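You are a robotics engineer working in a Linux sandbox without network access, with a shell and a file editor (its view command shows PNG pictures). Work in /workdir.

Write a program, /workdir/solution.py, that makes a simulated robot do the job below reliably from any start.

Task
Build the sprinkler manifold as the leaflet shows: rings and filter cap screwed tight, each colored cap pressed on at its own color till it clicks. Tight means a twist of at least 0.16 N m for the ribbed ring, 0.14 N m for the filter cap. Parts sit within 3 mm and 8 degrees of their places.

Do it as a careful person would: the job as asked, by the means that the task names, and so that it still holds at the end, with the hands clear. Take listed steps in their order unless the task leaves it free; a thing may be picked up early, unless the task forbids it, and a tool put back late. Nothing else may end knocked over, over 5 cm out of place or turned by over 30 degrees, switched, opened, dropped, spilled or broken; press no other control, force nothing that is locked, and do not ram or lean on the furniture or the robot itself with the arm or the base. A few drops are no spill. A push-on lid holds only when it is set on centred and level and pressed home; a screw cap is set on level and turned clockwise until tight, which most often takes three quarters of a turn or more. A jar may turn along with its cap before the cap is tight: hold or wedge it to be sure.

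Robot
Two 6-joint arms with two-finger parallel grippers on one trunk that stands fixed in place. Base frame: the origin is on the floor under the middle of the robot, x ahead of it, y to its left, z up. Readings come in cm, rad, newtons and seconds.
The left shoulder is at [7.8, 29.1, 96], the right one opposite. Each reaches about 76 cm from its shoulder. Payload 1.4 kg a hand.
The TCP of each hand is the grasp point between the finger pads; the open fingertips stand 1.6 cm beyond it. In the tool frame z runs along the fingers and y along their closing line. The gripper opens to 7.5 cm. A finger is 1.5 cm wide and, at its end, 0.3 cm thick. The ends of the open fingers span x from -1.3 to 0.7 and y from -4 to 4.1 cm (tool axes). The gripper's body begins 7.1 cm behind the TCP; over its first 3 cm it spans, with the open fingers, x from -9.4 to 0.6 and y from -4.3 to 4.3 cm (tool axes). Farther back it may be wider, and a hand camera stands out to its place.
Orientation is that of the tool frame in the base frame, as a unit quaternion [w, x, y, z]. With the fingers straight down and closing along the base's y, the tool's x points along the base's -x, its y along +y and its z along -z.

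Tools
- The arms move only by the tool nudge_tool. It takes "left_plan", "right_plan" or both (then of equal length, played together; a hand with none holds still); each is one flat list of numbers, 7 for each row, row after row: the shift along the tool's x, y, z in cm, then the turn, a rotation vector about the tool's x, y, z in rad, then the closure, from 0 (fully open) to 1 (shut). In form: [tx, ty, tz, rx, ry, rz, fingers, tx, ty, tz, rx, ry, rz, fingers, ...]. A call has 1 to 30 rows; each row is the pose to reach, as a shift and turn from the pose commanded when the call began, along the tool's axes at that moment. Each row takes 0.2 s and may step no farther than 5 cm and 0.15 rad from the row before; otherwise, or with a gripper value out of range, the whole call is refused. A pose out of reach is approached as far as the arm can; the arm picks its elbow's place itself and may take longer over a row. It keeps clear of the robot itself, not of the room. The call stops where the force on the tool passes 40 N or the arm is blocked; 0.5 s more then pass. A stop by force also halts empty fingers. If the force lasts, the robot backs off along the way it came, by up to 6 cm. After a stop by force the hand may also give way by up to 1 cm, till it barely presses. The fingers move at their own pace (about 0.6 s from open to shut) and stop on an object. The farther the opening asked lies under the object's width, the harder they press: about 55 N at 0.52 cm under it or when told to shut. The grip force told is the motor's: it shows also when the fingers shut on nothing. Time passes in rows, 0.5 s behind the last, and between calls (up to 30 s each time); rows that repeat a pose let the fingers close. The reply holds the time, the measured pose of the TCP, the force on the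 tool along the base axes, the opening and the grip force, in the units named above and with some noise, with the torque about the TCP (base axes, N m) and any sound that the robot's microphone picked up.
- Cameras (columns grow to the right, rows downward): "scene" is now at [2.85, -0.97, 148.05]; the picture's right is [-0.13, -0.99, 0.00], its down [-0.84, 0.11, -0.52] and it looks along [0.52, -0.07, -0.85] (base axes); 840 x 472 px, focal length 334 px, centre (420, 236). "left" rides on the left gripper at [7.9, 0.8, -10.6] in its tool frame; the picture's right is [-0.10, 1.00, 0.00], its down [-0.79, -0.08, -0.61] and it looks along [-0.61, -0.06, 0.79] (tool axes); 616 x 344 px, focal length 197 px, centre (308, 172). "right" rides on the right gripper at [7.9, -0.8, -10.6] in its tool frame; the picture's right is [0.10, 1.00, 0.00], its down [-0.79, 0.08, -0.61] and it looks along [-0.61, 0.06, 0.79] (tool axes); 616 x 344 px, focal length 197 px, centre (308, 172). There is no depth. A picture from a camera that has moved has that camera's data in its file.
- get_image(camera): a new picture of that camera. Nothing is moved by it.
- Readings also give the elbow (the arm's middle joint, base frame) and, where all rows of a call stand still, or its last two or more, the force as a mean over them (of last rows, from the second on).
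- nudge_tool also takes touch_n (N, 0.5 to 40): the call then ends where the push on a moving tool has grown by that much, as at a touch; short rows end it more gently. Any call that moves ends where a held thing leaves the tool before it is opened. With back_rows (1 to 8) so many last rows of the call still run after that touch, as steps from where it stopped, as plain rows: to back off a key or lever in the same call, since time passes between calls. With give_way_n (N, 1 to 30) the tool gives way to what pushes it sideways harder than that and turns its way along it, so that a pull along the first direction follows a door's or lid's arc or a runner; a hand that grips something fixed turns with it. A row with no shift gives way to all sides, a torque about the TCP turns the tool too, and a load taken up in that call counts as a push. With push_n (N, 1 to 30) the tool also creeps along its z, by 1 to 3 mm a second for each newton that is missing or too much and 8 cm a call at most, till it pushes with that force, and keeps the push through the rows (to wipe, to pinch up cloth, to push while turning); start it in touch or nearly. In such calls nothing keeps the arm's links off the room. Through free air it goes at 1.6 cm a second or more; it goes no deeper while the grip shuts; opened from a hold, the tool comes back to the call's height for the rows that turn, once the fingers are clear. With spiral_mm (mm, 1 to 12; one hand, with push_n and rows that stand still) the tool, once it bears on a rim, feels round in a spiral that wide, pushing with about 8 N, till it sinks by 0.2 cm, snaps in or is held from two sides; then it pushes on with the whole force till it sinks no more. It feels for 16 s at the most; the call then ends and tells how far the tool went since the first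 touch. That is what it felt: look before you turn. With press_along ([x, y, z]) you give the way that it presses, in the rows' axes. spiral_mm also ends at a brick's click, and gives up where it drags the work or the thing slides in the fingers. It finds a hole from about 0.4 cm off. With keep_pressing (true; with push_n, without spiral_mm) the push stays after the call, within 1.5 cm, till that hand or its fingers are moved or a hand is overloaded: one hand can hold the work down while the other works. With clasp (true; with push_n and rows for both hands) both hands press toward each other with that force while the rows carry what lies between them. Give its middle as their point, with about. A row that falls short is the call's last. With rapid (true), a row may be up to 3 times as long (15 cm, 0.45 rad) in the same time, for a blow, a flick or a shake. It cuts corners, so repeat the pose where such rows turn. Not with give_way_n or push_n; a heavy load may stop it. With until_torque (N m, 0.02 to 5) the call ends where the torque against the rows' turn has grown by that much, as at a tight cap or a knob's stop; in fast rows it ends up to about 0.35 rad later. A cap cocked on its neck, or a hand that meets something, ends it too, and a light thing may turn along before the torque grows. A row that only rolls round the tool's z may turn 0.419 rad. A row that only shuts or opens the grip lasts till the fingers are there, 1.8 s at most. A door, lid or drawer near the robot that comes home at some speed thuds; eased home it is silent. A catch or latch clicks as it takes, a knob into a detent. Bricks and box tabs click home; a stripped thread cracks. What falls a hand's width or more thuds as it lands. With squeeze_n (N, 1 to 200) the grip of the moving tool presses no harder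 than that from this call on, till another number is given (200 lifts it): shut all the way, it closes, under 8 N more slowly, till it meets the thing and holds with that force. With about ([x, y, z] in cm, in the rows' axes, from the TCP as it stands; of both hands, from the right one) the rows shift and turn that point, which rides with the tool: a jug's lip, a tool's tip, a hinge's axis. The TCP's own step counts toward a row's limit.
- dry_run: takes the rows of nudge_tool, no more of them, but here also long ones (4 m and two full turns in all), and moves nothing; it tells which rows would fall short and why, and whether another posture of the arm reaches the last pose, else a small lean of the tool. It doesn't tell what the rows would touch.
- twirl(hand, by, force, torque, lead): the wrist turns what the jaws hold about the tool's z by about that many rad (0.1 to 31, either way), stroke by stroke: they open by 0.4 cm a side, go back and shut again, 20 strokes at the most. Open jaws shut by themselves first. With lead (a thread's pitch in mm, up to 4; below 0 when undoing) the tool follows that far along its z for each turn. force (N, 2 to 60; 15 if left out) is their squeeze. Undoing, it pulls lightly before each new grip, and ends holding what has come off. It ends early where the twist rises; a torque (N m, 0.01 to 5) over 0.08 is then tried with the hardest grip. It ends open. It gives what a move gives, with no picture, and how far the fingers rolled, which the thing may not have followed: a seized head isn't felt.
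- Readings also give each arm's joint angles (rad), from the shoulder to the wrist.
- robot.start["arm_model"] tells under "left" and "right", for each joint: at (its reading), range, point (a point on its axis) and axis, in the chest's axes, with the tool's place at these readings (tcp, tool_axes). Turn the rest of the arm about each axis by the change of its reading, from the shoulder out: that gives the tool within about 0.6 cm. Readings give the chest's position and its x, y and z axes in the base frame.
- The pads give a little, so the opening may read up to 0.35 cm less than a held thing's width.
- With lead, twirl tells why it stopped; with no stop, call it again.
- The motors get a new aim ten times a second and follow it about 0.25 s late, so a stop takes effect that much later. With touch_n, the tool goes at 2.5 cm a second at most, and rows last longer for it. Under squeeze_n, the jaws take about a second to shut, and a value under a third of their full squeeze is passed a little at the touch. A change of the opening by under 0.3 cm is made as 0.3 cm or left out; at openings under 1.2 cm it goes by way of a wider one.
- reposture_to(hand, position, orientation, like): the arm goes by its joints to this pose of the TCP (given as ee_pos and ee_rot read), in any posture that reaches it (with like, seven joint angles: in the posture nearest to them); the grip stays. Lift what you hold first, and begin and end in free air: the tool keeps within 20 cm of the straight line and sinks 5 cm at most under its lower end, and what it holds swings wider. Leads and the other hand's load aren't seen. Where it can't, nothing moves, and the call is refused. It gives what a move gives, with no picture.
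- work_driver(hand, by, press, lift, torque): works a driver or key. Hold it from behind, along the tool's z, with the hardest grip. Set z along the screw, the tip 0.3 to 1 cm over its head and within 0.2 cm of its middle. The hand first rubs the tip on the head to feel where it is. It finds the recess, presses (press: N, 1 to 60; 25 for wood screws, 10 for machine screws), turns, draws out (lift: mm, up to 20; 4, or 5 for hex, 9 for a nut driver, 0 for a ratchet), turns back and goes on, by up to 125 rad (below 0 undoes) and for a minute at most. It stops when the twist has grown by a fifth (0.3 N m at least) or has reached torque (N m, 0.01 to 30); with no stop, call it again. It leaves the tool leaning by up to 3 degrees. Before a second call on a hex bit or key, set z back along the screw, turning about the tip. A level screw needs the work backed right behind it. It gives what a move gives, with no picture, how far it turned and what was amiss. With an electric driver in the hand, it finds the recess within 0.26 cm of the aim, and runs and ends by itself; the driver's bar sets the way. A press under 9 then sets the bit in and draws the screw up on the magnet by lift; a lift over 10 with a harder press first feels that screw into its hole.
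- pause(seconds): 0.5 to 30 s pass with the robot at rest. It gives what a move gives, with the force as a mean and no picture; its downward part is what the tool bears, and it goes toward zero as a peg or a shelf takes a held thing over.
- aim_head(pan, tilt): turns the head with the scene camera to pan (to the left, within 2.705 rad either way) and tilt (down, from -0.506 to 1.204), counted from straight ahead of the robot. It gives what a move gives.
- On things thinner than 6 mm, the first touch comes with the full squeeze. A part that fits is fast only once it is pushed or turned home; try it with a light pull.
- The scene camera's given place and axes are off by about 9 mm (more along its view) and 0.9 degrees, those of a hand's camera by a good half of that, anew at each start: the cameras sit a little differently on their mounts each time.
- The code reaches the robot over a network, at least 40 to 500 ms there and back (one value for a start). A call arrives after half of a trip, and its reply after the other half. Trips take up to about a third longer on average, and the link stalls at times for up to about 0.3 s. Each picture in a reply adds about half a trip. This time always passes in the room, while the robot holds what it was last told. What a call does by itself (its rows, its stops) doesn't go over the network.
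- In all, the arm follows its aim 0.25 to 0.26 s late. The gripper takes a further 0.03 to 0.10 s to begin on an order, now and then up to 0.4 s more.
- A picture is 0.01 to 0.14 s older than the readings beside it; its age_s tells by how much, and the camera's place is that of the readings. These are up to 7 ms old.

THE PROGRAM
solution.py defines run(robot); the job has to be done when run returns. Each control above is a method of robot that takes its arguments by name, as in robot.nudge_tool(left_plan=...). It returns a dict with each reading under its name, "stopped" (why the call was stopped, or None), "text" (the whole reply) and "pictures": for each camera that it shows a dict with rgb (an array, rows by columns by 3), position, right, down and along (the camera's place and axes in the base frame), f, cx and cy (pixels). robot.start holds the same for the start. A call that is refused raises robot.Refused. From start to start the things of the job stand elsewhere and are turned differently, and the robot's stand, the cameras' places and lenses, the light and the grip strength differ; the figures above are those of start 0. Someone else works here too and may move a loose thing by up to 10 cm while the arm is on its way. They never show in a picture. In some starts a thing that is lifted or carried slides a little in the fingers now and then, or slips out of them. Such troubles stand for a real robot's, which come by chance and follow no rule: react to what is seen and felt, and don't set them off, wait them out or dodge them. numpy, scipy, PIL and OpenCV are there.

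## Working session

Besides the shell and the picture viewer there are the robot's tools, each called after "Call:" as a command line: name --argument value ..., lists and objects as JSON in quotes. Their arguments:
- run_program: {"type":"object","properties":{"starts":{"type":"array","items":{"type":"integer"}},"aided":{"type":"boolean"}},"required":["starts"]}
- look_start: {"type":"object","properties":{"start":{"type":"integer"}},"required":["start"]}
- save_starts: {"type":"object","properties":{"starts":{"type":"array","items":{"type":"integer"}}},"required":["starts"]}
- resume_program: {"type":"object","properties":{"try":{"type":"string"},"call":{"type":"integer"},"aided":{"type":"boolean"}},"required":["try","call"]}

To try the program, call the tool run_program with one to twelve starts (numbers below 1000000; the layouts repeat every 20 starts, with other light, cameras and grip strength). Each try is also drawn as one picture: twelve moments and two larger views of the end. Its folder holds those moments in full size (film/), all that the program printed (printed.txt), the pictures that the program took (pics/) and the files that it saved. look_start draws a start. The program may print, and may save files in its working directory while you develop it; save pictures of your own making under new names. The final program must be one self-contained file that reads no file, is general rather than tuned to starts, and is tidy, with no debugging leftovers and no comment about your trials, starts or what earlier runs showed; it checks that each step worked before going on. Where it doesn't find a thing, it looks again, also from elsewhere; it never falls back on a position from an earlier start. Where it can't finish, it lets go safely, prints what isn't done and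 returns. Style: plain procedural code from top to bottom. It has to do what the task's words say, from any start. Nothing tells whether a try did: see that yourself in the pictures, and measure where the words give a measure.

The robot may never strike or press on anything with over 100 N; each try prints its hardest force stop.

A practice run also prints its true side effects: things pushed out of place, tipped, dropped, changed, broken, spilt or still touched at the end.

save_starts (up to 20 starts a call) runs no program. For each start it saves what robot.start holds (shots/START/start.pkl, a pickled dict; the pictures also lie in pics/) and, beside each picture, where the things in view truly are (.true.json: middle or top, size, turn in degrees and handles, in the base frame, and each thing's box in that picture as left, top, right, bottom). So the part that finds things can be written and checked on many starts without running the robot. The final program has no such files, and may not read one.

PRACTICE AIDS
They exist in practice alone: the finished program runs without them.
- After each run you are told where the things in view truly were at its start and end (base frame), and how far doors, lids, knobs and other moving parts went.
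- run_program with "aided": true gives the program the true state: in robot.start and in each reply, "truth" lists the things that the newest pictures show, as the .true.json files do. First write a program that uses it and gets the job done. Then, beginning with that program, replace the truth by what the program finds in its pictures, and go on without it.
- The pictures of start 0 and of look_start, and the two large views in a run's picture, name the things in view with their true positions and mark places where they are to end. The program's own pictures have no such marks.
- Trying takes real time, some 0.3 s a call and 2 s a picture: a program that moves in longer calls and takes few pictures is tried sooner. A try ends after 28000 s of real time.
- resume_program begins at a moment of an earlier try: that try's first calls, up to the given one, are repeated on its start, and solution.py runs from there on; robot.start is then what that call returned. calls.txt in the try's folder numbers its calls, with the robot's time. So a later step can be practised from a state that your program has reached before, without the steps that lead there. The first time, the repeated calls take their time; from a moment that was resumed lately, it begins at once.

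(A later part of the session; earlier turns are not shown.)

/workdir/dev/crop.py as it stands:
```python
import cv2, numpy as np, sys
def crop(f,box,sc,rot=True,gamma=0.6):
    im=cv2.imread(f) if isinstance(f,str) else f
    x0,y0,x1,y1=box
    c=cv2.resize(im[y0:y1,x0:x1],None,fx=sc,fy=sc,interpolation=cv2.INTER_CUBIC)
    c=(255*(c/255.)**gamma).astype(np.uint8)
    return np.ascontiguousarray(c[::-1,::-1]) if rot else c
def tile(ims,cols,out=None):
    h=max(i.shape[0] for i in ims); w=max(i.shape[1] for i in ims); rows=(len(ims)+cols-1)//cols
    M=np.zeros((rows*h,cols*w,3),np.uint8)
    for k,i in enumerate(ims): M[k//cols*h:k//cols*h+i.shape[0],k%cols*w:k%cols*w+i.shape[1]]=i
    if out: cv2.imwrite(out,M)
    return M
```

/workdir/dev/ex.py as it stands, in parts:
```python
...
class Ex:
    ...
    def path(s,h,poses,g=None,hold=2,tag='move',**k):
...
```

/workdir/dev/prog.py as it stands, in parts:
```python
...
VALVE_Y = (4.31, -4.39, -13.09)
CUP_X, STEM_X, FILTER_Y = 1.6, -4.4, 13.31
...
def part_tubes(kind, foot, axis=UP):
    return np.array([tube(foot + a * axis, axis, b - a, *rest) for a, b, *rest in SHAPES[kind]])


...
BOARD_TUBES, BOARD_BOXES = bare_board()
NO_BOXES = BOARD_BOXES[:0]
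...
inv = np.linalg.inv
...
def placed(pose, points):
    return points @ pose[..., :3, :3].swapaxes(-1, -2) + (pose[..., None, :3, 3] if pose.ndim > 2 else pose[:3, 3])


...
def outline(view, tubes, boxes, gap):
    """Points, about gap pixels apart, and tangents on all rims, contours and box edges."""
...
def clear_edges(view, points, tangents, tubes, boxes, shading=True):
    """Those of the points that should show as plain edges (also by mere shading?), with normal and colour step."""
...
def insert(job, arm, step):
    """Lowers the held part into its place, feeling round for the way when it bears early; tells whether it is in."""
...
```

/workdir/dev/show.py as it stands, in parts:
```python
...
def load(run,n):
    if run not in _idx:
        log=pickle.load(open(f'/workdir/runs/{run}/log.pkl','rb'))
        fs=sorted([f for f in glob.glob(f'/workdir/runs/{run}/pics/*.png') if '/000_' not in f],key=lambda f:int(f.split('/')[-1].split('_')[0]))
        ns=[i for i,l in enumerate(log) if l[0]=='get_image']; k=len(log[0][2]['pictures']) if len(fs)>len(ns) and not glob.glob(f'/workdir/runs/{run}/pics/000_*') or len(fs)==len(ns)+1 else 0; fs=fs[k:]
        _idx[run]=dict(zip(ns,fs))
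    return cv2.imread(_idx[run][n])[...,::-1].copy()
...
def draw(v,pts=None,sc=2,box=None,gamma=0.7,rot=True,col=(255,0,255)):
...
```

```bash
cd /workdir && cat dev/devrun.py dev/summ.py dev/calls.py dev/shownotes.py dev/ed.py build.py; ls runs | tail -20; du -sh runs
```

```text
"""Development only: notes, checkpoints."""
import sys,pickle,time,os,numpy as np
from harness import Logged
np.set_printoptions(precision=2,suppress=True,linewidth=200)
class Dev:
    def __init__(s,robot,G):
        s.robot=Logged(robot); s.G=G; s.notes=[]; s.base=0; s.cpu0=time.process_time()
    def start(s,ck=None):
        G=s.G
        if ck:
            job,s.base=pickle.load(open(f'/workdir/runs/{ck}.pkl','rb')); job.robot=s.robot
        else: job=G['begin'](s.robot)
        job.note=s.note; job.say=s.say; job.event=s.event; s.job=job
        for st in getattr(job,'steps',[]): st.fit=G[st.fit]
        return job
    def event(s,rep,short):
        h=' '.join(l for l in rep['text'].split('head pan')[-1].split('\n')[1:] if not l.startswith('stops so far'))[:200]
        if short or h or (rep['stopped'] and 'torque grew' not in rep['stopped']): s.say('!!',short and 'short',rep['stopped'],repr(h))
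    def say(s,*a): 
        with open('notes.txt','a') as f: print(s.base+s.robot.n,*a,file=f)
    def note(s,tag,arm,view=None,kind=None,fit=None,at=None):
        G=s.G; d=dict(tag=tag,n=s.robot.n,arm=arm.name,tool=G['here'](arm),opening=arm.opening,mount=arm.mount,kind=kind,force=arm.force,built=[(b.kind,b.at) for b in s.job.built]); o=[tag]
        if arm.held: d['foot']=G['held_foot'](arm); d['kind']=arm.held.kind
        if view is not None: d.update(cam=G['pose_of'](view.C,view.R),f=view.f,n=max(i for i,l in enumerate(s.robot.log) if l[0]=='get_image'))
        if fit is not None: d['fit']=fit; o+=[kind,fit.pose[:3,3],'d',fit.motion[:3],np.degrees(fit.motion[3:]).round(1),fit.count,round(fit.share,2)]
        elif arm.held: o+=[d['foot'][:3,3]-(0 if at is None else at*[1,1,0]),'F',arm.force.round(0),'tilt',round(float(np.arccos(min(1,-d['tool'][2,2]))),2)]
        T=s.robot.truth; T=T['things'] if isinstance(T,dict) else T
        if T and view is not None and d['kind']:
            p=fit.pose if fit is not None else d['foot']; c=[(G['placed'](s.job.room,np.array(t['centre'])),t) for t in T if d['kind'].split()[0] in t['name']]
            if c:
                q,t=min(c,key=lambda x:np.linalg.norm(x[0][:2]-p[:2,3])); d['truth']=t; o+=['T',t['centre'][:2],round(t['foot_top_z'][0]-74,1),t['tilt']]
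        s.notes.append(d); s.say(*o)
    def check(s,name):
        job=s.job; r,n=job.robot,job.note; job.robot=job.note=job.say=job.event=None
        for st in getattr(job,'steps',[]): st.fit=st.fit.__name__
        pickle.dump((job,s.base+s.robot.n),open(f'ck_{name}.pkl','wb')); job.robot,job.note,job.say=r,n,s.say; s.say('== checkpoint',name,'t',s.robot.t); s.save(); job.event=s.event
        for st in getattr(job,'steps',[]): st.fit=s.G[st.fit]
    def save(s): s.robot.save(); pickle.dump(s.notes,open('notes.pkl','wb'))
    def end(s): s.save(); print('wall',round(time.time()-s.robot.t0),'cpu',round(time.process_time()-s.cpu0),'t',s.robot.t)
import sys,re
for run in sys.argv[1:]:
    print('##',run); o=[]; t0=0
    L=open(f'/workdir/runs/{run}/notes.txt').read().splitlines()
    def flush():
        if o: print('  ',' '.join(o)); o.clear()
    last=None;cnt=0
    for l in L:
        w=l.split()
        if len(w)<2: continue
        if w[1]=='==': (flush() if int(w[3] if w[3].isdigit() else 0) in (0,4,7,10,14,17) else 0); o.append(f'|{w[3]}@{w[0]}')
        elif w[1]=='take': o.append('T'+w[2][:3]+w[3 if w[3] in('left','right') else 4][0].upper()+w[-1])
        elif w[1]=='seen': o.append('.') if not o or not o[-1].startswith('.') else o.__setitem__(-1,o[-1]+'.')
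        elif w[1]=='recover': o.append('REC')
        elif w[1]=='down': o.append('down')
        elif w[1]=='plan': o.append('RAKE')
        elif w[1]=='learned': o.append('L'+w[2][0]+w[3])
        elif w[1]=='stroke': o.append('s'+w[2]) if not o[-1].startswith('s') else o.__setitem__(-1,'s'+w[2]+'/'+w[6])
        elif w[1]=='!!' and 'torque grew' not in l:
            k='!short' if 'short' in l else '@' if 'it sank and' in l else '' if 'snap' in l and 'None' in l else '!'+l.split('hand):')[-1][:50]
            if o and o[-1].rstrip('+')==k: o[-1]+='+'*(len(o[-1])<len(k)+5)
            else: o.append(k)
        elif w[1]=='placed': o.append('P'+l.split(']')[3].split('T')[0].split()[-1])
        elif w[1]=='end': o.append(l)
    flush()
import sys; from show import *
run,a,b=sys.argv[1],int(sys.argv[2]),int(sys.argv[3]); h=sys.argv[4] if len(sys.argv)>4 else 'right'
log=pickle.load(open(f'/workdir/runs/{run}/log.pkl','rb')); prev=None
for i,(name,k,r) in enumerate(log):
    if name=='get_image':
        if a<=i<=b: print(i,'image')
        continue
    P=read_pose(r,h)
    if a<=i<=b and prev is not None:
        pl=np.reshape(k.get(h+'_plan',np.zeros(7)),(-1,7)); txt=r['text'].split('head pan')[-1].split('\n',1)[-1] if '\n' in r['text'].split('head pan')[-1] else ''
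        print(i,len(pl),'cmd',(prev[:3,:3]@pl[-1,:3]*10).round(1),'got',((P-prev)[:3,3]*10).round(1),'rot',np.degrees(motion_between(prev,P)[3:]).round(1),'F',r[h+'_ft_force'],'M',r[h+'_moment'],r[h+'_opening'],{x:y for x,y in k.items() if 'plan' not in x} or '',txt.replace('(right hand)','').replace('the force on the tool changed by as much as was asked','touch').split('; the commanded')[0][:int(sys.argv[5]) if len(sys.argv)>5 else 80])
    prev=P
import sys; from show import *
def show(run,sel,out='/workdir/pics/m1.png',cols=4,half=(55,45),sc=3.6,model=True):
    N=pickle.load(open(f'/workdir/runs/{run}/notes.pkl','rb')); ims=[]
    for r in N:
        if 'cam' in r and sel(r):
            v=vw(load(run,r['n']),r['cam'],r['f']); P=r['fit'].pose if 'fit' in r else r['foot']; k=r['kind']
            T=part_tubes(k,P[:3,3],P[:3,2]); B=np.vstack([BOARD_TUBES]+[part_tubes(*b) for b in r['built']]); A=np.vstack([T,B]); c=project(v,P[:3,3]+P[:3,2]*HEIGHT[k]/2).round().astype(int)
            e=lambda X:clear_edges(v,*outline(v,X,NO_BOXES,4),A,BOARD_BOXES)[0]
            im=draw(v,[(e(T),(255,0,255)),(e(B),(0,255,255))] if model else None,sc,(c[0]-half[0],c[1]-half[1],c[0]+half[0],c[1]+half[1]),gamma=.6)
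            cv2.putText(im,f"{r['n']} {r['tag']}",(4,16),0,.55,(255,255,255),1,cv2.LINE_AA); ims.append(im)
    tile(ims,cols,out); return N
if __name__=='__main__': show(sys.argv[1],eval('lambda r:'+sys.argv[2]),model=len(sys.argv)<4)
def sub(p,a,b,n=1):
    p='/workdir/src/'+p; s=open(p).read(); assert s.count(a)>=1,(p,a); open(p,'w').write(s.replace(a,b) if n==0 else s.replace(a,b,n))
def between(p,a,b,new):
    p='/workdir/src/'+p; s=open(p).read(); i=s.index(a); j=s.index(b,i+1) if b else len(s); open(p,'w').write(s[:i]+new+s[j:])
A,H,M,S,P,V,G='30_arm.py','50_handle.py','60_main.py','40_space.py','25_parts.py','20_vision.py','10_model.py'
"""python3 build.py [extra.py]: joins src/*.py (and a development tail) into solution.py"""
import sys,glob
s=''.join(open(f).read() for f in sorted(glob.glob('/workdir/src/*.py')))
open('/workdir/dev/prog.py','w').write(s)
for f in sys.argv[1:]: s+='\n\n'+open(f).read()
open('/workdir/solution.py','w').write(s.rstrip()+'\n')
021_start2
021_start3
021_start6
021_start9
022_start9
023_start14
024_start6
025_start0
025_start12
025_start17
025_start2
025_start3
026_start0
026_start10
026_start12
026_start14
026_start17
026_start3
026_start6
026_start9
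1.3G	runs
```

```bash
cd /workdir/dev && python3 summ.py 026_start3 026_start17 | cut -c1-330 | head -70
```

```text
## 026_start3
   |0@3 Lr6 TscrR0.55 . P0.74 |1@47 TdiaR0.15 . P0.92 |2@79 TdiaR0.1 . P0.84 |3@105 RAKE Ll6 RAKE TdiaL0.8 down TdiaR0.15 . P0.84
   |4@191 TsprR0.15 REC TsprR0.15 . P0.0 |5@228 TsprR0.1 @ . P0.14 |6@258 TsprR0.05 @ . P0.0
   |7@283 TbonR0.25 . P0.88 |8@316 TbonL0.2 down TbonR0.1 REC TbonR0.1 REC TbonR0.1 REC TbonL0.2 down TbonR0.1 REC TbonR0.1 REC TbonR0.1 REC TbonR0.1 @ . P0.78 |9@545 TbonR0.1 . P0.85
   |10@602 TfilR0.35 s13.2/0.43 P0.72 |11@666 TrinR0.1 s13.7/0.36 P0.74 |12@725 TrinR0.35 REC TrinR0.35 ! the force on the tool passed its limit at 40 N (t s14.2/0.56 P0.72 |13@827 TrinR0.35 !short s14.2/0.35 P0.7
   |14@889 TcoiRnan @ . P0.95 |15@930 TcoiR0.0 . P0.89 |16@966 TcoiR0.25 . P0.88
   |17@994 TredR0.05 ! the arm was blocked (hand on something outside); ++ REC TredR0.05 .  P0.98 |18@1048 TbluR0.05 .  P1.0 |19@1095 TyelR0.0 .  P1.0 1137 end 0
## 026_start17
   |0@3 Ll6 TscrL0.5 . P0.84 |1@48 Lr6 TdiaR0.3 . P0.9 |2@89 TdiaR0.25 . P0.87 |3@120 TdiaR0.35 . P0.91
   |4@152 TsprR0.3 . P0.0 |5@193 TsprL0.5 down TsprR0.25 @ . P0.0 |6@249 TsprL0.85 down TsprR0.25 . P0.0
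   |7@313 TbonR0.55 . P0.88 |8@346 TbonL0.0 down TbonR0.25 . P0.81 |9@408 RAKE TbonL0.85 down TbonR0.25 . P0.88
   |10@474 TfilL0.45 s13.1/0.58 P0.72 |11@535 TrinR0.3 s13.8/0.43 P0.71 |12@595 TrinR0.25 s13.7/0.38 P0.72 |13@667 TrinR0.35 s13.7/0.39 P0.82
   |14@730 TcoiR0.7 . P1.0 |15@765 TcoiR0.7 down TcoiR0.15 . P0.92 |16@834 RAKE TcoiR0.9 . P0.86
   |17@879 TredR0.25 .  P0.99 |18@917 TbluR0.2 .  P0.92 |19@953 TyelR0.15 .  P1.0 989 end 0
```

```bash
cd /workdir/runs && awk '$1>=316 && $1<=480' 026_start3/notes.txt | grep -v stock | cut -c1-200 | head -70
```

```text
316 placed bonnet [1.6  4.3  5.64] d [-0.   -0.01  0.  ] [-0.  0.  0.] 72 0.88 T [48.9, -15.0] 5.6 0
316 == checkpoint 8 t 486.4
316 stage bonnet [-14.   24.5   0. ] 2.8000000000000007
317 take bonnet left [ 5.59 34.97  0.  ] 0.2
319 table bonnet [ 5.24 35.42  0.  ] d [0.03 0.03 0.  ] [ 0. -0. -0.] 123 1.0 T [53.1, 15.7] 0.0 0
323 table bonnet [ 5.11 35.41  0.  ] d [-0.13 -0.01  0.  ] [ 0.  0. -0.] 135 1.0 T [53.1, 15.7] 0.0 0
326 table bonnet [ 5.06 35.36  0.  ] d [-0.05 -0.06  0.  ] [ 0.  0. -0.] 150 0.99 T [53.1, 15.7] 0.0 0
329 held bonnet [ 5.02 35.55  1.86] d [ 0.14 -0.02  0.15] [ 0.3  0.7 -0. ] 100 0.94 T [52.9, 15.8] 1.8 0
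331 held bonnet [-14.23  24.51   1.42] d [-0.01 -0.   -0.  ] [0.1 0.2 0. ] 103 0.97 T [33.7, 5.1] 1.2 1
333 down [-14.2   24.64   0.18] F [-2.  2.  5.] tilt 0.22
336 take bonnet right [-14.2   24.64   0.  ] 0.1
338 table bonnet [-13.8   24.44   0.01] d [0.06 0.07 0.01] [ 0. -0. -0.] 122 0.99 T [33.7, 5.0] 0.0 0
343 table bonnet [-13.78  24.39   0.02] d [ 0.01 -0.05  0.02] [ 0. -0. -0.] 128 1.0 T [33.7, 5.0] 0.0 0
348 table bonnet [-13.79  24.4    0.03] d [-0.01  0.01  0.03] [0. 0. 0.] 134 1.0 T [33.7, 5.0] 0.0 0
353 table bonnet [-13.74  24.5    0.02] d [0.05 0.1  0.02] [ 0.  0. -0.] 100 0.78 T [33.7, 5.0] 0.0 0
358 table bonnet [-13.76  24.46   0.02] d [-0.02 -0.04  0.02] [ 0.  0. -0.] 113 0.84 T [33.7, 5.0] 0.0 0
358 recover 4.8 None
361 take bonnet right [-13.79  24.41   0.  ] 0.1
363 table bonnet [-13.78  24.4    0.01] d [ 0.01 -0.01  0.01] [ 0. -0.  0.] 122 1.0 T [33.7, 5.0] 0.0 0
368 table bonnet [-13.75  24.34   0.02] d [ 0.04 -0.06  0.02] [ 0.  0. -0.] 127 0.99 T [33.7, 5.0] 0.0 0
373 table bonnet [-13.69  24.36   0.03] d [0.05 0.03 0.03] [0. 0. 0.] 123 0.96 T [33.8, 5.0] 0.0 0
378 table bonnet [-13.62  24.44   0.02] d [0.07 0.08 0.02] [ 0.  0. -0.] 102 0.79 T [33.8, 5.0] 0.0 0
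383 table bonnet [-13.64  24.41   0.02] d [-0.02 -0.03  0.02] [ 0.  0. -0.] 111 0.85 T [33.8, 5.0] 0.0 0
383 recover 4.8 None
386 take bonnet right [-13.54  24.41   0.  ] 0.1
388 table bonnet [-13.68  24.37   0.02] d [ 0.03 -0.12  0.02] [ 0. -0. -0.] 122 1.0 T [33.8, 5.0] 0.0 0
393 table bonnet [-13.68  24.39   0.02] d [0.   0.02 0.02] [ 0. -0. -0.] 126 0.98 T [33.8, 5.0] 0.0 0
398 table bonnet [-13.64  24.45   0.03] d [0.04 0.06 0.03] [0. 0. 0.] 129 0.99 T [33.9, 5.0] 0.0 0
403 table bonnet [-13.69  24.48   0.03] d [-0.05  0.03  0.03] [0. 0. 0.] 127 0.96 T [33.9, 5.0] 0.0 0
408 table bonnet [-13.72  24.47   0.03] d [-0.03 -0.01  0.03] [0. 0. 0.] 125 0.94 T [33.9, 5.0] 0.0 0
411 recover 5.86 None
414 stage bonnet [-17.   15.5   0. ] 2.798591417849461
414 take bonnet left [ 7.75 46.53  0.  ] 0.2
416 table bonnet [ 7.46 46.84  0.01] d [-0.09 -0.04  0.01] [ 0. -0. -0.] 122 1.0 T [55.4, 27.2] 0.0 0
418 table bonnet [ 7.32 46.95  0.01] d [-0.14  0.11  0.01] [ 0.  0. -0.] 130 0.96 T [55.4, 27.2] 0.0 0
420 table bonnet [ 7.24 46.96 -0.  ] d [-0.08  0.01 -0.  ] [0. 0. 0.] 146 0.96 T [55.4, 27.2] 0.0 0
423 held bonnet [ 7.12 46.99  1.65] d [ 0.01  0.02 -0.01] [ 0.1  1.1 -0. ] 107 0.97 T [55.2, 27.2] 1.6 0
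425 held bonnet [-17.13  15.76   1.62] d [-0.01  0.01  0.  ] [ 0.5  0.3 -0. ] 109 0.99 T [30.6, -3.7] 1.4 1
428 down [-17.13  15.74   0.2 ] F [-3.  3.  5.] tilt 0.22
431 take bonnet right [-17.13  15.74   0.  ] 0.1
433 table bonnet [-16.79  15.64   0.01] d [ 0.1  -0.06  0.01] [ 0. -0. -0.] 120 0.99 T [30.6, -3.7] 0.0 0
438 table bonnet [-16.77  15.7    0.02] d [0.02 0.06 0.02] [-0. -0. -0.] 119 0.92 T [30.6, -3.7] 0.0 0
443 table bonnet [-16.59  15.87   0.  ] d [0.18 0.17 0.  ] [0. 0. 0.] 60 0.47 T [30.8, -3.8] -0.2 7
448 table bonnet [-16.64  15.76   0.03] d [-0.05 -0.11  0.03] [0. 0. 0.] 121 0.96 T [30.8, -3.7] 0.0 0
453 table bonnet [-16.66  15.78   0.03] d [-0.02  0.02  0.03] [0. 0. 0.] 124 0.98 T [30.8, -3.7] 0.0 0
453 recover 4.76 None
455 take bonnet right [-16.54  15.66   0.  ] 0.1
457 table bonnet [-16.6   15.65   0.01] d [-0.01 -0.03  0.01] [ 0. -0.  0.] 121 1.0 T [30.8, -3.7] 0.0 0
462 table bonnet [-16.61  15.66   0.02] d [-0.01  0.    0.02] [ 0. -0. -0.] 126 0.98 T [30.8, -3.7] 0.0 0
467 table bonnet [-16.61  15.74   0.03] d [0.01 0.08 0.03] [0. 0. 0.] 126 0.97 T [30.8, -3.7] 0.0 0
472 table bonnet [-16.63  15.72   0.03] d [-0.02 -0.02  0.03] [ 0.  0. -0.] 125 0.97 T [30.8, -3.7] 0.0 0
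477 table bonnet [-16.63  15.71   0.03] d [-0.01 -0.    0.03] [ 0.  0. -0.] 123 0.97 T [30.8, -3.7] 0.0 0
477 recover 4.76 None
479 take bonnet right [-16.54  15.66   0.  ] 0.1
```

```bash
cd /workdir/runs && awk '($1>=725 && $1<=790) || ($1>=994 && $1<=1020)' 026_start3/notes.txt | grep -v stock | cut -c1-260 | head -50; cat 026_start3/printed.txt | tail -5
```

```text
725 placed ring [1.62 4.32 5.46] d [0.02 0.01 0.01] [-0. -0. -0.] 131 0.74 T [49.0, -15.0] 5.4 0
725 == checkpoint 12 t 1186.6
725 take ring right [  5.25 -39.72   0.  ] 0.35
727 table ring [  5.23 -39.86   0.01] d [ 0.04 -0.03  0.01] [-0. -0.  0.] 141 0.67 T [52.5, -59.1] 0.0 0
732 table ring [  5.23 -40.06   0.01] d [-0.   -0.2   0.01] [-0. -0.  0.] 92 0.46 T [52.5, -59.1] 0.0 0
737 table ring [  5.26 -40.1    0.01] d [ 0.03 -0.04  0.01] [-0. -0.  0.] 69 0.35 T [52.5, -59.1] 0.0 0
742 table ring [  5.37 -40.08   0.  ] d [0.11 0.02 0.  ] [-0. -0.  0.] 61 0.31 T [52.5, -59.1] 0.0 0
747 table ring [  5.35 -39.99   0.01] d [-0.02  0.09  0.01] [-0. -0. -0.] 61 0.31 T [52.5, -59.1] 0.0 0
747 recover 7.2 None
749 take ring right [ 11.97 -20.81   0.  ] 0.35
751 table ring [ 11.83 -20.74   0.  ] d [-0.03 -0.03  0.  ] [-0. -0. -0.] 190 0.9 T [59.2, -40.1] 0.0 0
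756 table ring [ 11.9  -20.67  -0.  ] d [ 0.07  0.07 -0.  ] [-0.  0.  0.] 139 0.69 T [59.2, -40.1] 0.0 0
759 table ring [ 11.92 -20.71   0.  ] d [ 0.02 -0.04  0.  ] [0. 0. 0.] 106 0.55 T [59.2, -40.1] 0.0 0
764 table ring [ 11.92 -20.71   0.01] d [-0.   -0.01  0.01] [-0.  0.  0.] 111 0.56 T [59.2, -40.1] 0.0 0
769 table ring [ 11.92 -20.7    0.01] d [0.   0.01 0.01] [-0.  0.  0.] 108 0.55 T [59.2, -40.1] 0.0 0
772 held ring [ 12.14 -20.81   1.94] d [-0.25  0.04 -0.25] [ 0.  -0.3  0. ] 140 0.88 T [59.5, -40.3] 1.9 1
774 held ring [ 1.5  -4.79  9.81] d [-0.05 -0.02  0.03] [-0.  -0.1  0. ] 127 0.84 T [49.0, -24.1] 9.7 1
787 landed [ 0.14 -0.21  6.31] F [-1. -1.  5.] tilt 0.33 T [49.2, -23.9] 6.2 1
788 !! False stopped in row 3 (right hand): the force on the tool passed its limit at 40 N (the readings are from after the stop); the commanded pose is now the measured one 'stops so far: 1, the hardest at 40 N\nstopped in row 3 (right hand): the force on the
788 started [-0.01  0.02  6.39] F [0. 0. 0.] tilt 0.33
994 placed coil [ -4.36 -13.1    4.8 ] d [ 0.04 -0.01  0.  ] [-0.  0. -0.] 191 0.88 T [43.0, -32.4] 4.8 0
994 == checkpoint 17 t 1655.9
994 take red cap right [-13.56 -10.67   0.  ] 0.05
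996 table red cap [-13.7  -10.55  -0.  ] d [ 0.05 -0.05 -0.  ] [ 0. -0.  0.] 63 1.0 T [33.7, -29.9] 0.0 0
1001 table red cap [-13.66 -10.56  -0.01] d [ 0.04 -0.01 -0.01] [-0. -0. -0.] 72 0.96 T [33.7, -29.9] 0.0 0
1002 !! False stopped in row 4 (right hand): the arm was blocked (hand on something outside); the commanded pose is now the measured one 'stops so far: 2, the hardest at 40 N\nstopped in row 4 (right hand): the arm was blocked (hand on something outside); the 
1003 table red cap [-13.74 -10.51  -0.01] d [-0.08  0.05 -0.01] [ 0. -0. -0.] 76 0.92 T [33.7, -29.9] 0.0 0
1004 !! False stopped in row 3 (right hand): the arm was blocked (hand on something outside); the commanded pose is now the measured one 'stops so far: 3, the hardest at 40 N\nstopped in row 3 (right hand): the arm was blocked (hand on something outside); the 
1005 table red cap [-13.73 -10.54  -0.01] d [ 0.01 -0.03 -0.01] [-0. -0.  0.] 72 0.84 T [33.7, -29.9] 0.0 0
1006 !! False stopped in row 3 (right hand): the arm was blocked (hand on something outside); the commanded pose is now the measured one 'stops so far: 4, the hardest at 40 N\nstopped in row 3 (right hand): the arm was blocked (hand on something outside); the 
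1007 table red cap [-13.7  -10.54  -0.01] d [ 0.04 -0.   -0.01] [-0. -0.  0.] 75 0.87 T [33.7, -29.9] 0.0 0
1007 recover 3.52 None
1009 take red cap right [-13.56 -10.67   0.  ] 0.05
1011 table red cap [-13.7  -10.55  -0.  ] d [ 0.05 -0.03 -0.  ] [ 0. -0. -0.] 63 1.0 T [33.7, -29.9] 0.0 0
1016 table red cap [-13.69 -10.56  -0.01] d [ 0.01 -0.01 -0.01] [ 0. -0.  0.] 75 0.97 T [33.7, -29.9] 0.0 0
solution.py:1359: RuntimeWarning: invalid value encountered in arccos
  job.say("take", part.kind, arm.name, part.at, round(np.arccos(-grip[2, 2]), 2))
The manifold is built.
wall 1614 cpu 80 t 1828.7
```

```bash
cd /workdir/dev && python3 calls.py 026_start3 336 358 right 60 | cut -c1-220; echo; python3 calls.py 026_start3 785 792 right 60 | cut -c1-220; echo; python3 calls.py 026_start3 995 1008 right 60 | cut -c1-220; cat off.py off2.py show.py harness.py
```

```text
336 1 cmd [0. 0. 0.] got [-0.2  0.  -0.1] rot [ 0.1 -0.1 -0.1] F [-1.4, -1.3, 0.3] M [0.0, 0.04, 0.02] 3.5  
337 28 cmd [ 211.3  590.3 -169.4] got [ 210.8  590.5 -167.3] rot [ -1.1  -7.2 129.2] F [0.1, 0.0, 0.8] M [0.0, -0.03, 0.04] 4.8  
338 image
339 7 cmd [  6.4  -0.6 -40.8] got [  6.3  -0.1 -40. ] rot [-0.   0.1 -0.1] F [-0.2, -0.5, 1.2] M [-0.04, 0.01, -0.01] 4.8  
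340 3 cmd [2.  0.8 2. ] got [3.1 0.5 1.2] rot [ 0.  -0.1  0.1] F [-1.1, -2.0, 0.1] M [-0.01, -0.01, -0.01] 4.8  
341 3 cmd [0. 0. 0.] got [0.1 0.  0. ] rot [0. 0. 0.] F [-2.4, -1.6, -0.3] M [-0.04, -0.01, 0.01] 4.8  
342 3 cmd [0. 0. 0.] got [0.  0.1 0. ] rot [0. 0. 0.] F [-1.7, -2.0, 1.2] M [0.0, 0.0, -0.03] 4.8  
343 image
344 5 cmd [ -1.8  -1.  -22. ] got [ -1.5  -1.6 -21.3] rot [-0.2 -0.1 -0.1] F [0.1, 0.3, 2.2] M [-0.05, 0.03, -0.02] 4.8  
345 3 cmd [2.  1.2 2. ] got [1.6 1.  1.1] rot [-0.2  0.6 -0. ] F [-3.9, -3.3, 0.5] M [0.0, -0.06, -0.02] 4.8  
346 3 cmd [-0.  -0.1 -0. ] got [0.2 0.  0.1] rot [-0.  -0.2 -0. ] F [-2.2, -2.1, -0.6] M [-0.01, -0.01, -0.04] 4.8  
347 3 cmd [-0. -0. -0.] got [0. 0. 0.] rot [0. 0. 0.] F [-1.3, -1.6, 0.8] M [-0.03, -0.02, 0.02] 4.8  
348 image
349 3 cmd [-2.1 -0.9 -2. ] got [-2.1 -2.  -3.1] rot [-0.2  0.2  0. ] F [0.3, 2.1, -0.2] M [-0.04, -0.01, 0.0] 4.8  
350 3 cmd [2.  1.8 2. ] got [2.7 3.3 2.8] rot [ 0.2 -0.2  0.1] F [-2.1, -2.5, 0.8] M [-0.02, -0.01, 0.0] 4.8  
351 3 cmd [-0.2 -1.1 -0. ] got [ 0.2 -0.6  0. ] rot [-0.1  0.1 -0.1] F [-0.3, 0.0, 0.4] M [0.01, -0.02, 0.0] 4.8  
352 3 cmd [-0.2 -0.   0. ] got [-1.3 -1.3 -1. ] rot [-0.2  0.   0.1] F [1.7, 2.1, -1.1] M [0.01, -0.01, 0.02] 4.8  
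353 image
354 3 cmd [-1.2  0.3 -2. ] got [-0.7  0.7 -1.3] rot [ 0.  -0.   0.1] F [2.2, 0.8, 0.0] M [0.0, -0.03, 0.01] 4.8  
355 3 cmd [2.  1.2 2. ] got [2.7 1.8 2.2] rot [ 0.2 -0.2 -0. ] F [-2.1, -2.7, -0.5] M [0.01, -0.02, 0.0] 4.8  
356 3 cmd [-0.4 -0.5 -0. ] got [-0.8 -0.5 -0.8] rot [-0.1  0.1  0. ] F [-0.3, -0.1, 0.1] M [-0.05, 0.04, 0.01] 4.8  
357 3 cmd [0.3 0.1 0. ] got [0. 0. 0.] rot [0. 0. 0.] F [0.7, 0.8, 0.7] M [-0.01, 0.01, -0.01] 4.8  
358 image

785 3 cmd [-0. -0. -2.] got [ 0.3 -0.4 -1.6] rot [-0.1  0.  -0.1] F [0.0, -0.2, 1.9] M [0.0, 0.02, -0.03] 5.38  
786 3 cmd [-0. -0. -2.] got [ 0.   0.  -0.4] rot [0.1 0.1 0. ] F [-0.8, -0.9, 4.6] M [0.07, 0.06, 0.01] 5.38  
787 image
788 8 cmd [1.6 0.4 0.1] got [-1.4  2.3  0.6] rot [ 0.4  0.2 -5.1] F [0.2, 0.0, 0.5] M [-0.04, -0.06, -0.02] 5.34  stops so far: 1, the hardest at 40 N
stopped in row 3 : the 
789 4 cmd [-0. -0.  0.] got [ 0.1  0.1 -0.3] rot [0. 0. 0.] F [0.1, 0.6, -0.5] M [0.0, 0.02, 0.03] 6.54  stops so far: 1, the hardest at 40 N
790 9 cmd [-0.9 -0.6  0.6] got [-0.7 -0.8  2. ] rot [-2.3 18.6  0.6] F [-0.4, -0.1, 0.8] M [-0.03, 0.01, -0.01] 6.54  stops so far: 1, the hardest at 40 N
791 image
792 12 cmd [ 2.6 -2.  -4.4] got [ 1.5 -1.4 -6.6] rot [ 0.8 -0.2 57.2] F [0.1, -0.5, -0.2] M [0.0, 0.04, 0.0] 6.54  stops so far: 1, the hardest at 40 N

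995 8 cmd [-93.5  23.7 -23.3] got [-91.9  24.3 -22.8] rot [ 0.5 12.9  4.2] F [0.0, 0.5, 1.1] M [-0.02, 0.01, -0.01] 3.56  stops so far: 1, the hardest at 40 N
996 image
997 7 cmd [ -1.2   3.1 -40.5] got [ -1.6   3.6 -40.9] rot [0.1 0.  0.1] F [0.1, -0.8, 0.5] M [-0.01, 0.02, 0.02] 3.56  stops so far: 1, the hardest at 40 N
998 3 cmd [-0.8  0.5  0.3] got [-0.6  0.3  0. ] rot [-0.   0.1  0.1] F [2.0, -1.5, -0.4] M [0.0, -0.01, -0.02] 3.56  stops so far: 1, the hardest at 40 N
999 3 cmd [ 0.1 -0.   0.1] got [-0.1  0.   0. ] rot [0. 0. 0.] F [1.9, -0.3, -1.2] M [0.01, 0.0, 0.0] 3.56  stops so far: 1, the hardest at 40 N
1000 3 cmd [ 0.1 -0.   0. ] got [0. 0. 0.] rot [0. 0. 0.] F [1.1, -0.5, -0.1] M [0.0, 0.01, -0.02] 3.56  stops so far: 1, the hardest at 40 N
1001 image
1002 4 cmd [  0.8  -0.3 -19.7] got [  0.5  -1.9 -11.1] rot [-1.1 -0.  -0.8] F [-1.0, 1.0, 3.3] M [-0.07, -0.17, 0.01] 3.56  stops so far: 2, the hardest at 40 N
stopped in row 4 : the 
1003 image
1004 3 cmd [-2.   1.3 -8.3] got [-0.1 -0.5 -0.4] rot [-0.2 -0.   0.1] F [-3.2, 1.3, 6.3] M [-0.29, -0.64, 0.08] 3.52  stops so far: 3, the hardest at 40 N
stopped in row 3 : the 
1005 image
1006 3 cmd [-2.5  1.1 -7.7] got [-0.2 -0.5 -0.3] rot [0.2 0.1 0.2] F [-4.3, 2.3, 11.2] M [-0.42, -1.09, 0.13] 3.52  stops so far: 4, the hardest at 40 N
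stopped in row 3 : the 
1007 image
1008 18 cmd [-215.  -238.2  231.8] got [-215.3 -238.9  229.1] rot [  2.9   1.5 -76.1] F [0.0, -0.4, 0.9] M [-0.01, 0.0, 0.05] 3.56  stops so far: 4, the hardest at 40 N
import sys; from show import *
run,h=sys.argv[1:3]; log=pickle.load(open(f'/workdir/runs/{run}/log.pkl','rb')); cmd=read_pose(log[0][2],h); o=[]
for i,(name,k,r) in enumerate(log[:int(sys.argv[3])]):
    if h+'_plan' in k:
        cmd=cmd@motion_pose(np.reshape(k[h+'_plan'],(-1,7))[-1,:6]); P=read_pose(r,h); d=(P-cmd)[:3,3]
        o.append(f"{i}:{np.linalg.norm(d):.1f}"+('S' if r['stopped'] else '')+('R' if 'out of reach' in r['text'] else '')+('P' if 'push_n' in k else ''))
        if r['stopped'] or ('out of reach' in r['text'] and np.linalg.norm(d)>.4): cmd=P
print(' '.join(o))
import sys; from show import *
def series(run,h):
    log=pickle.load(open(f'/workdir/runs/{run}/log.pkl','rb')); cmd=read_pose(log[0][2],h); O=inv(pose_of([6,30*SIDES[h],96])); o=[]; pq=inverse(O@cmd)
    for i,(name,k,r) in enumerate(log):
        if h+'_plan' in k:
            cmd=cmd@motion_pose(np.reshape(k[h+'_plan'],(-1,7))[-1,:6]); P=read_pose(r,h); q=inverse(O@cmd)
            if 'push_n' in k and not r['stopped']: break
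            if r['stopped'] or 'out of reach' in r['text']: cmd=P
            else: o.append((i,(inverse(O@P)-q)*1e3,(P-cmd)[:3,3]*10,(q-pq)*1e3,r[h+'_ft_force']))
            pq=inverse(O@cmd)
    return o
if __name__=='__main__':
  for s in (0,3,6,9,10,12,14,17):
    for h in SIDES:
        o=[x for x in series(f'026_start{s}',h) if np.linalg.norm(x[4])<4]
        if len(o)>10: a=np.array([x[1] for x in o]); b=np.array([x[2] for x in o]); print(s,h[0],len(o),a.mean(0).round(),a.std(0).round(),b.mean(0).round(1),b.std(0).round(1))
  for x in series('026_start10','right')[1:22]: print(x[0],x[1].round(),x[2].round(1),x[3].round())
import sys; sys.path.insert(0,'/workdir/dev')
from prog import *
from crop import tile
import pickle,json,glob
np.set_printoptions(precision=2,suppress=True,linewidth=200)
_idx={}
def load(run,n):
    if run not in _idx:
        log=pickle.load(open(f'/workdir/runs/{run}/log.pkl','rb'))
        fs=sorted([f for f in glob.glob(f'/workdir/runs/{run}/pics/*.png') if '/000_' not in f],key=lambda f:int(f.split('/')[-1].split('_')[0]))
        ns=[i for i,l in enumerate(log) if l[0]=='get_image']; k=len(log[0][2]['pictures']) if len(fs)>len(ns) and not glob.glob(f'/workdir/runs/{run}/pics/000_*') or len(fs)==len(ns)+1 else 0; fs=fs[k:]
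        _idx[run]=dict(zip(ns,fs))
    return cv2.imread(_idx[run][n])[...,::-1].copy()
def vw(rgb,cam,f):
    h,w=rgb.shape[:2]
    return SimpleNamespace(rgb=rgb.astype(np.float32),f=f,centre=np.array([w/2,h/2]),C=cam[:3,3],R=cam[:3,:3],hidden=np.zeros((h,w),np.uint8))
def draw(v,pts=None,sc=2,box=None,gamma=0.7,rot=True,col=(255,0,255)):
    h,w=v.rgb.shape[:2]; x0,y0,x1,y1=box or (0,0,w,h)
    im=cv2.warpAffine(v.rgb,np.array([[sc,0,-sc*x0+(sc-1)/2],[0,sc,-sc*y0+(sc-1)/2.]]),(int((x1-x0)*sc),int((y1-y0)*sc)),flags=cv2.INTER_CUBIC)
    im=np.ascontiguousarray((255*(np.clip(im,0,255)/255)**gamma).astype(np.uint8)[...,::-1])
    for P,c in (pts if isinstance(pts,list) else [(pts,col)]):
        if P is None or len(P)==0: continue
        for u in (project(v,P)-[x0,y0])*sc-0.5:
            if np.abs(u).max()<5000: cv2.circle(im,tuple(int(round(a*4)) for a in u),4,c,-1,cv2.LINE_AA,2)
    return np.ascontiguousarray(im[::-1,::-1]) if rot else im
def edges(v,tubes,boxes=BOARD_BOXES,gap=4): return clear_edges(v,*outline(v,tubes,boxes,gap),tubes,boxes)[0]
"""Development only: logs every call of the robot."""
import pickle, time, numpy as np
class Logged:
    def __init__(s, robot):
        s._r=robot; s.start=robot.start; s.Refused=robot.Refused; s.log=[('start',{},s.slim(robot.start))]; s.t0=time.time(); s.t=robot.start.get('t',0); s.truth=robot.start.get('truth')
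    def slim(s,rep):
        o=dict(rep); o.pop('arm_model',None)
        o['pictures']={c:{k:v for k,v in p.items() if k!='rgb'} for c,p in (rep.get('pictures') or {}).items()}
        return o
    def __getattr__(s,name):
        f=getattr(s._r,name)
        def g(**k):
            rep=f(**k); s.log.append((name,k,s.slim(rep))); s.t=rep.get('t',s.t); s.truth=rep.get('truth',s.truth); return rep
        return g
    @property
    def n(s): return len(s.log)-1
    def save(s): pickle.dump(s.log,open('log.pkl','wb'))
```

```bash
cd /workdir/dev && cat > /tmp/a.py <<'E'
import sys; sys.path.insert(0,'/workdir/dev')
from show import *
N=pickle.load(open('/workdir/runs/026_start3/notes.pkl','rb'))
for r in N:
    if 1000<r['n']<1030 and r['tag']=='table':
        T=inv(r['tool']); print(r['n'],r['tool'][:3,3],r['opening'],[placed(T,np.array([STEM_X,y,8.7])) for y in VALVE_Y[1:]],placed(T,np.array([STEM_X,VALVE_Y[2],7.74])))
E
python3 /tmp/a.py; ls /workdir/runs/026_start3/ | head -40; ls /workdir/runs/026_start3/film | head -20; grep -n "^100[2-6]" /workdir/runs/026_start3/calls.txt | cut -c1-200
```

```text
1001 [-13.62 -10.61   3.84] 3.56 [array([-9.43,  6.28, -4.36]), array([-9.48, -2.42, -4.36])] [-9.43 -2.42 -3.4 ]
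1003 [-13.59 -10.66   2.79] 3.56 [array([-9.41,  6.31, -5.49]), array([-9.55, -2.38, -5.33])] [-9.49 -2.37 -4.37]
1005 [-13.54 -10.67   2.74] 3.52 [array([-9.38,  6.29, -5.55]), array([-9.5 , -2.4 , -5.37])] [-9.45 -2.38 -4.41]
1007 [-13.52 -10.71   2.75] 3.52 [array([-9.4 ,  6.29, -5.53]), array([-9.47, -2.41, -5.37])] [-9.41 -2.39 -4.41]
1011 [-13.72 -10.62   7.76] 3.56 [array([-9.27,  6.35, -0.41]), array([-9.38, -2.35, -0.52])] [-9.33 -2.36  0.44]
1016 [-13.71 -10.44   3.74] 3.56 [array([-9.46,  6.2 , -4.46]), array([-9.56, -2.5 , -4.53])] [-9.52 -2.51 -3.57]
1021 [-13.82 -10.51   2.07] 3.52 [array([-9.68,  6.24, -6.13]), array([-9.79, -2.46, -6.13])] [-9.74 -2.46 -5.17]
calls.txt
ck_0.pkl
ck_1.pkl
ck_10.pkl
ck_11.pkl
ck_12.pkl
ck_13.pkl
ck_14.pkl
ck_15.pkl
ck_16.pkl
ck_17.pkl
ck_18.pkl
ck_19.pkl
ck_2.pkl
ck_3.pkl
ck_4.pkl
ck_5.pkl
ck_6.pkl
ck_7.pkl
ck_8.pkl
ck_9.pkl
film
film.png
log.pkl
notes.pkl
notes.txt
pics
printed.txt
solution.py
00_0s.png
01_72s.png
02_126s.png
03_239s.png
04_354s.png
05_590s.png
06_680s.png
07_889s.png
08_1103s.png
09_1502s.png
10_1675s.png
11_1829s.png
1002:1002 1667.0 s nudge_tool
1003:1003 1667.1 s get_image
1004:1004 1668.9 s nudge_tool
1005:1005 1669.0 s get_image
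1006:1006 1670.8 s nudge_tool
```

```bash
cd /workdir/dev && python3 summ.py 026_start0 026_start9 026_start12 026_start14 026_start6 026_start10 | cut -c1-420
```

```text
## 026_start0
   |0@3 Ll6 TscrL0.6 . P0.77 |1@48 Lr6 TdiaR0.65 REC TdiaL0.05 down TdiaR0.25 . P0.94 |2@120 TdiaL0.25 down TdiaR0.2 . P0.87 |3@174 TdiaL0.3 down TdiaR0.35 . P0.9
   |4@229 TsprR0.25 . P0.0 |5@263 TsprR0.2 . P0.0 |6@295 TsprR0.6 REC TsprR0.6 REC TsprR0.6 REC TsprR0.6 REC TsprR0.55 REC 398 end 14
## 026_start9
   Lr6 TcoiR0.85 REC
   |0@29 TscrR0.5 . P0.91 |1@61 TdiaR0.5 . P0.86 |2@95 TdiaR0.65 . P0.86 |3@125 TdiaR0.85 REC RAKE TdiaR0.85 REC TdiaR0.85 REC TdiaR0.85 REC TdiaR0.9 REC 193 end 17
## 026_start12
   |0@3 Lr6 TscrR0.55 ... REC down TscrR0.25 REC TscrR0.25 REC TscrR0.25 REC TscrR0.25 REC ! the force on the tool passed its limit at 40 N (t Ll5 216 end 20
## 026_start14
   |0@3 Ll6 TscrL0.4 . P0.92 |1@43 TdiaL0.25 . ! the force on the tool passed its limit at 40 N (t P0.83 |2@71 TdiaL0.0 down Lr6 TdiaR0.05 . P0.86 |3@130 TdiaL0.1 down TdiaR0.0 . P0.89
   |4@184 TsprR0.35 . P0.0 |5@215 TsprR0.0 @ . P0.0 |6@251 TsprL0.8 REC TsprR0.2 . P0.0
   |7@305 TbonL0.3 . P0.8 |8@342 TbonR0.25 . P0.88 |9@371 TbonL0.4 REC TbonL0.45 REC TbonL0.45 REC TbonL0.45 REC 493 end 11
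## 026_start6
   |0@3 Ll6 TscrL0.25 REC TscrL0.4 .. P0.79 |1@65 Lr6 TdiaR0.3 . P0.76 |2@107 TdiaR0.35 . P0.71 |3@142 TdiaL0.4 REC TdiaR0.8 REC TdiaR0.8 REC TdiaR0.8 REC TdiaL0.9 REC TdiaL0.9 REC 221 end 17
## 026_start10
   |0@3 Ll6 TscrL0.6 @ . P0.79 |1@50 Lr6 TdiaR0.35 . P0.78 |2@107 TdiaR0.25 ... REC down TdiaR0.25 REC TdiaR0.25 REC TdiaR0.25 REC TdiaR0.25 REC TdiaL0.3 down TdiaR0.25 REC TdiaR0.25 REC TdiaR0.25 REC TdiaR0.25 REC 400 end 18
```

```bash
cd /workdir/runs && awk '$1<=130' 026_start12/notes.txt | grep -v stock | cut -c1-190 | head -50
```

```text
3 ['red cap', 'blue cap', 'yellow cap'] [ 19. -16.] [31. 26.]
3 == checkpoint 0 t 8.0
15 learned right 6 [-0.8  0.2 -0.  -0.4 -1.6  0.4] [76, 75, 76, 76, 69, 76]
15 take screen right [-4.11 39.76  0.  ] 0.55
17 table screen [-3.7  39.9   0.01] d [-0.16 -0.11  0.01] [0. 0. 0.] 192 0.72 T [48.2, 10.3] 0.0 0
19 table screen [-3.64 39.94  0.  ] d [0.06 0.04 0.  ] [ 0.  -0.1  0. ] 223 0.69 T [48.2, 10.3] 0.0 0
22 table screen [-3.57 40.06 -0.  ] d [ 0.06  0.11 -0.  ] [ 0. -0. -0.] 227 0.68 T [48.2, 10.3] 0.0 0
25 table screen [-3.58 40.18 -0.  ] d [-0.01  0.12 -0.  ] [ 0. -0.  0.] 228 0.67 T [48.2, 10.3] 0.0 0
28 table screen [-3.59 40.22 -0.  ] d [-0.01  0.04 -0.  ] [ 0. -0.  0.] 231 0.68 T [48.2, 10.3] 0.0 0
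31 held screen [-3.47 40.05  1.75] d [ 0.07 -0.04 -0.03] [-0.3 -0.   0. ] 157 0.57 T [48.3, 10.2] 1.8 0
33 held screen [ 1.34 13.11  7.24] d [-0.07 -0.01 -0.06] [-0.7  2.6 -0. ] 158 0.6 T [53.3, -16.3] 7.6 1
40 above [-0.01 -0.05  6.43] F [1. 0. 0.] tilt 0.59
45 seen [0.22 0.12 5.67] F [ 0. -0.  8.] tilt 0.67 T [53.3, -16.1] 6.2 2
47 held screen [ 1.27 13.3   6.05] d [ 0.01 -0.03  0.13] [-0.4 -0.2 -0.1] 128 0.58 T [52.4, -16.3] 6.1 3
51 above [-0.35 -0.12  5.95] F [-0. -0.  5.] tilt 0.64
54 seen [0.09 0.39 5.87] F [-1. -1.  8.] tilt 0.64 T [53.0, -15.6] 6.2 1
56 held screen [ 1.47 13.99  6.1 ] d [-0.11 -0.03  0.02] [-0.   0.6  0. ] 154 0.63 T [52.9, -15.6] 6.2 2
60 above [0.01 0.4  6.03] F [0. 1. 7.] tilt 0.65
63 seen [0.23 1.22 6.05] F [-1. -0.  8.] tilt 0.66 T [53.2, -15.0] 6.2 1
65 held screen [ 1.73 15.02  6.15] d [-0.1  -0.03  0.02] [-0.4  1.2 -0.1] 153 0.62 T [53.3, -14.7] 6.1 2
69 recover 2.37 True
72 held screen [-19.72 -30.29   0.08] d [-0.03  0.02  0.02] [0.8 1.  0. ] 163 0.67 T [32.6, -59.2] 0.0 4
74 down [-18.42 -31.53   0.  ] F [-2.  1. 10.] tilt 0.71
81 take screen right [-19.83 -29.67   0.  ] 0.25
83 table screen [-20.07 -29.87   0.01] d [0.06 0.12 0.01] [ 0. -0.  0.] 236 0.96 T [32.5, -59.1] 0.0 0
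88 table screen [-20.06 -29.81   0.  ] d [0.01 0.06 0.  ] [-0.  0. -0.] 258 0.82 T [32.5, -59.1] 0.0 0
93 table screen [-20.12 -29.86   0.01] d [-0.07 -0.04  0.01] [-0.  0. -0.] 259 0.76 T [32.5, -59.1] 0.0 0
98 table screen [-20.13 -29.78  -0.01] d [-0.01  0.08 -0.01] [ 0. -0. -0.] 261 0.77 T [32.5, -59.1] 0.0 0
103 table screen [-20.15 -29.66  -0.02] d [-0.03  0.12 -0.02] [ 0.1 -0.2 -0. ] 245 0.71 T [32.5, -59.1] 0.0 0
103 recover 4.19 None
105 take screen right [-20.15 -29.66  -0.  ] 0.25
107 table screen [-19.88 -29.67  -0.  ] d [-0.08  0.   -0.  ] [-0. -0. -0.] 243 0.95 T [32.5, -59.1] 0.0 0
112 table screen [-19.88 -29.7   -0.  ] d [ 0.   -0.03 -0.  ] [-0. -0.  0.] 263 0.86 T [32.5, -59.1] 0.0 0
117 table screen [-19.92 -29.75  -0.01] d [-0.04 -0.04 -0.01] [-0.  -0.1 -0. ] 263 0.77 T [32.5, -59.1] 0.0 0
122 table screen [-19.98 -29.68  -0.  ] d [-0.07  0.06 -0.  ] [ 0. -0.  0.] 98 0.28 T [32.5, -59.1] 0.0 0
127 table screen [-19.92 -29.48  -0.02] d [ 0.05  0.2  -0.02] [ 0.1 -0.1 -0. ] 214 0.63 T [32.5, -59.1] 0.0 0
127 recover 4.19 None
129 take screen right [-19.92 -29.48  -0.  ] 0.25
```

```bash
cd /workdir/dev && cat > full.py <<'E'
import sys; from show import *
run=sys.argv[1]; N=pickle.load(open(f'/workdir/runs/{run}/notes.pkl','rb')); ims=[]
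for n in map(int,sys.argv[2:]):
    r=[r for r in N if 'cam' in r and r['n']==n][0]
    v=vw(load(run,r['n']),r['cam'],r['f']); P=r['fit'].pose if 'fit' in r else r['foot']; k=r['kind']
    T=part_tubes(k,P[:3,3],P[:3,2]); B=np.vstack([BOARD_TUBES]+[part_tubes(*b) for b in r['built']]); A=np.vstack([T,B])
    im=draw(v,[(clear_edges(v,*outline(v,T,NO_BOXES,4),A,BOARD_BOXES)[0],(255,0,255)),(clear_edges(v,*outline(v,B,BOARD_BOXES,4),A,BOARD_BOXES)[0],(0,255,255))],1.5)
    cv2.putText(im,f"{r['n']} {r['tag']}",(4,16),0,.55,(255,255,255),1,cv2.LINE_AA); ims.append(im)
tile(ims,2 if len(ims)>1 else 1,'/workdir/pics/m1.png')
E
python3 full.py 026_start12 33 45 47 54
```

```text
(no output)
```

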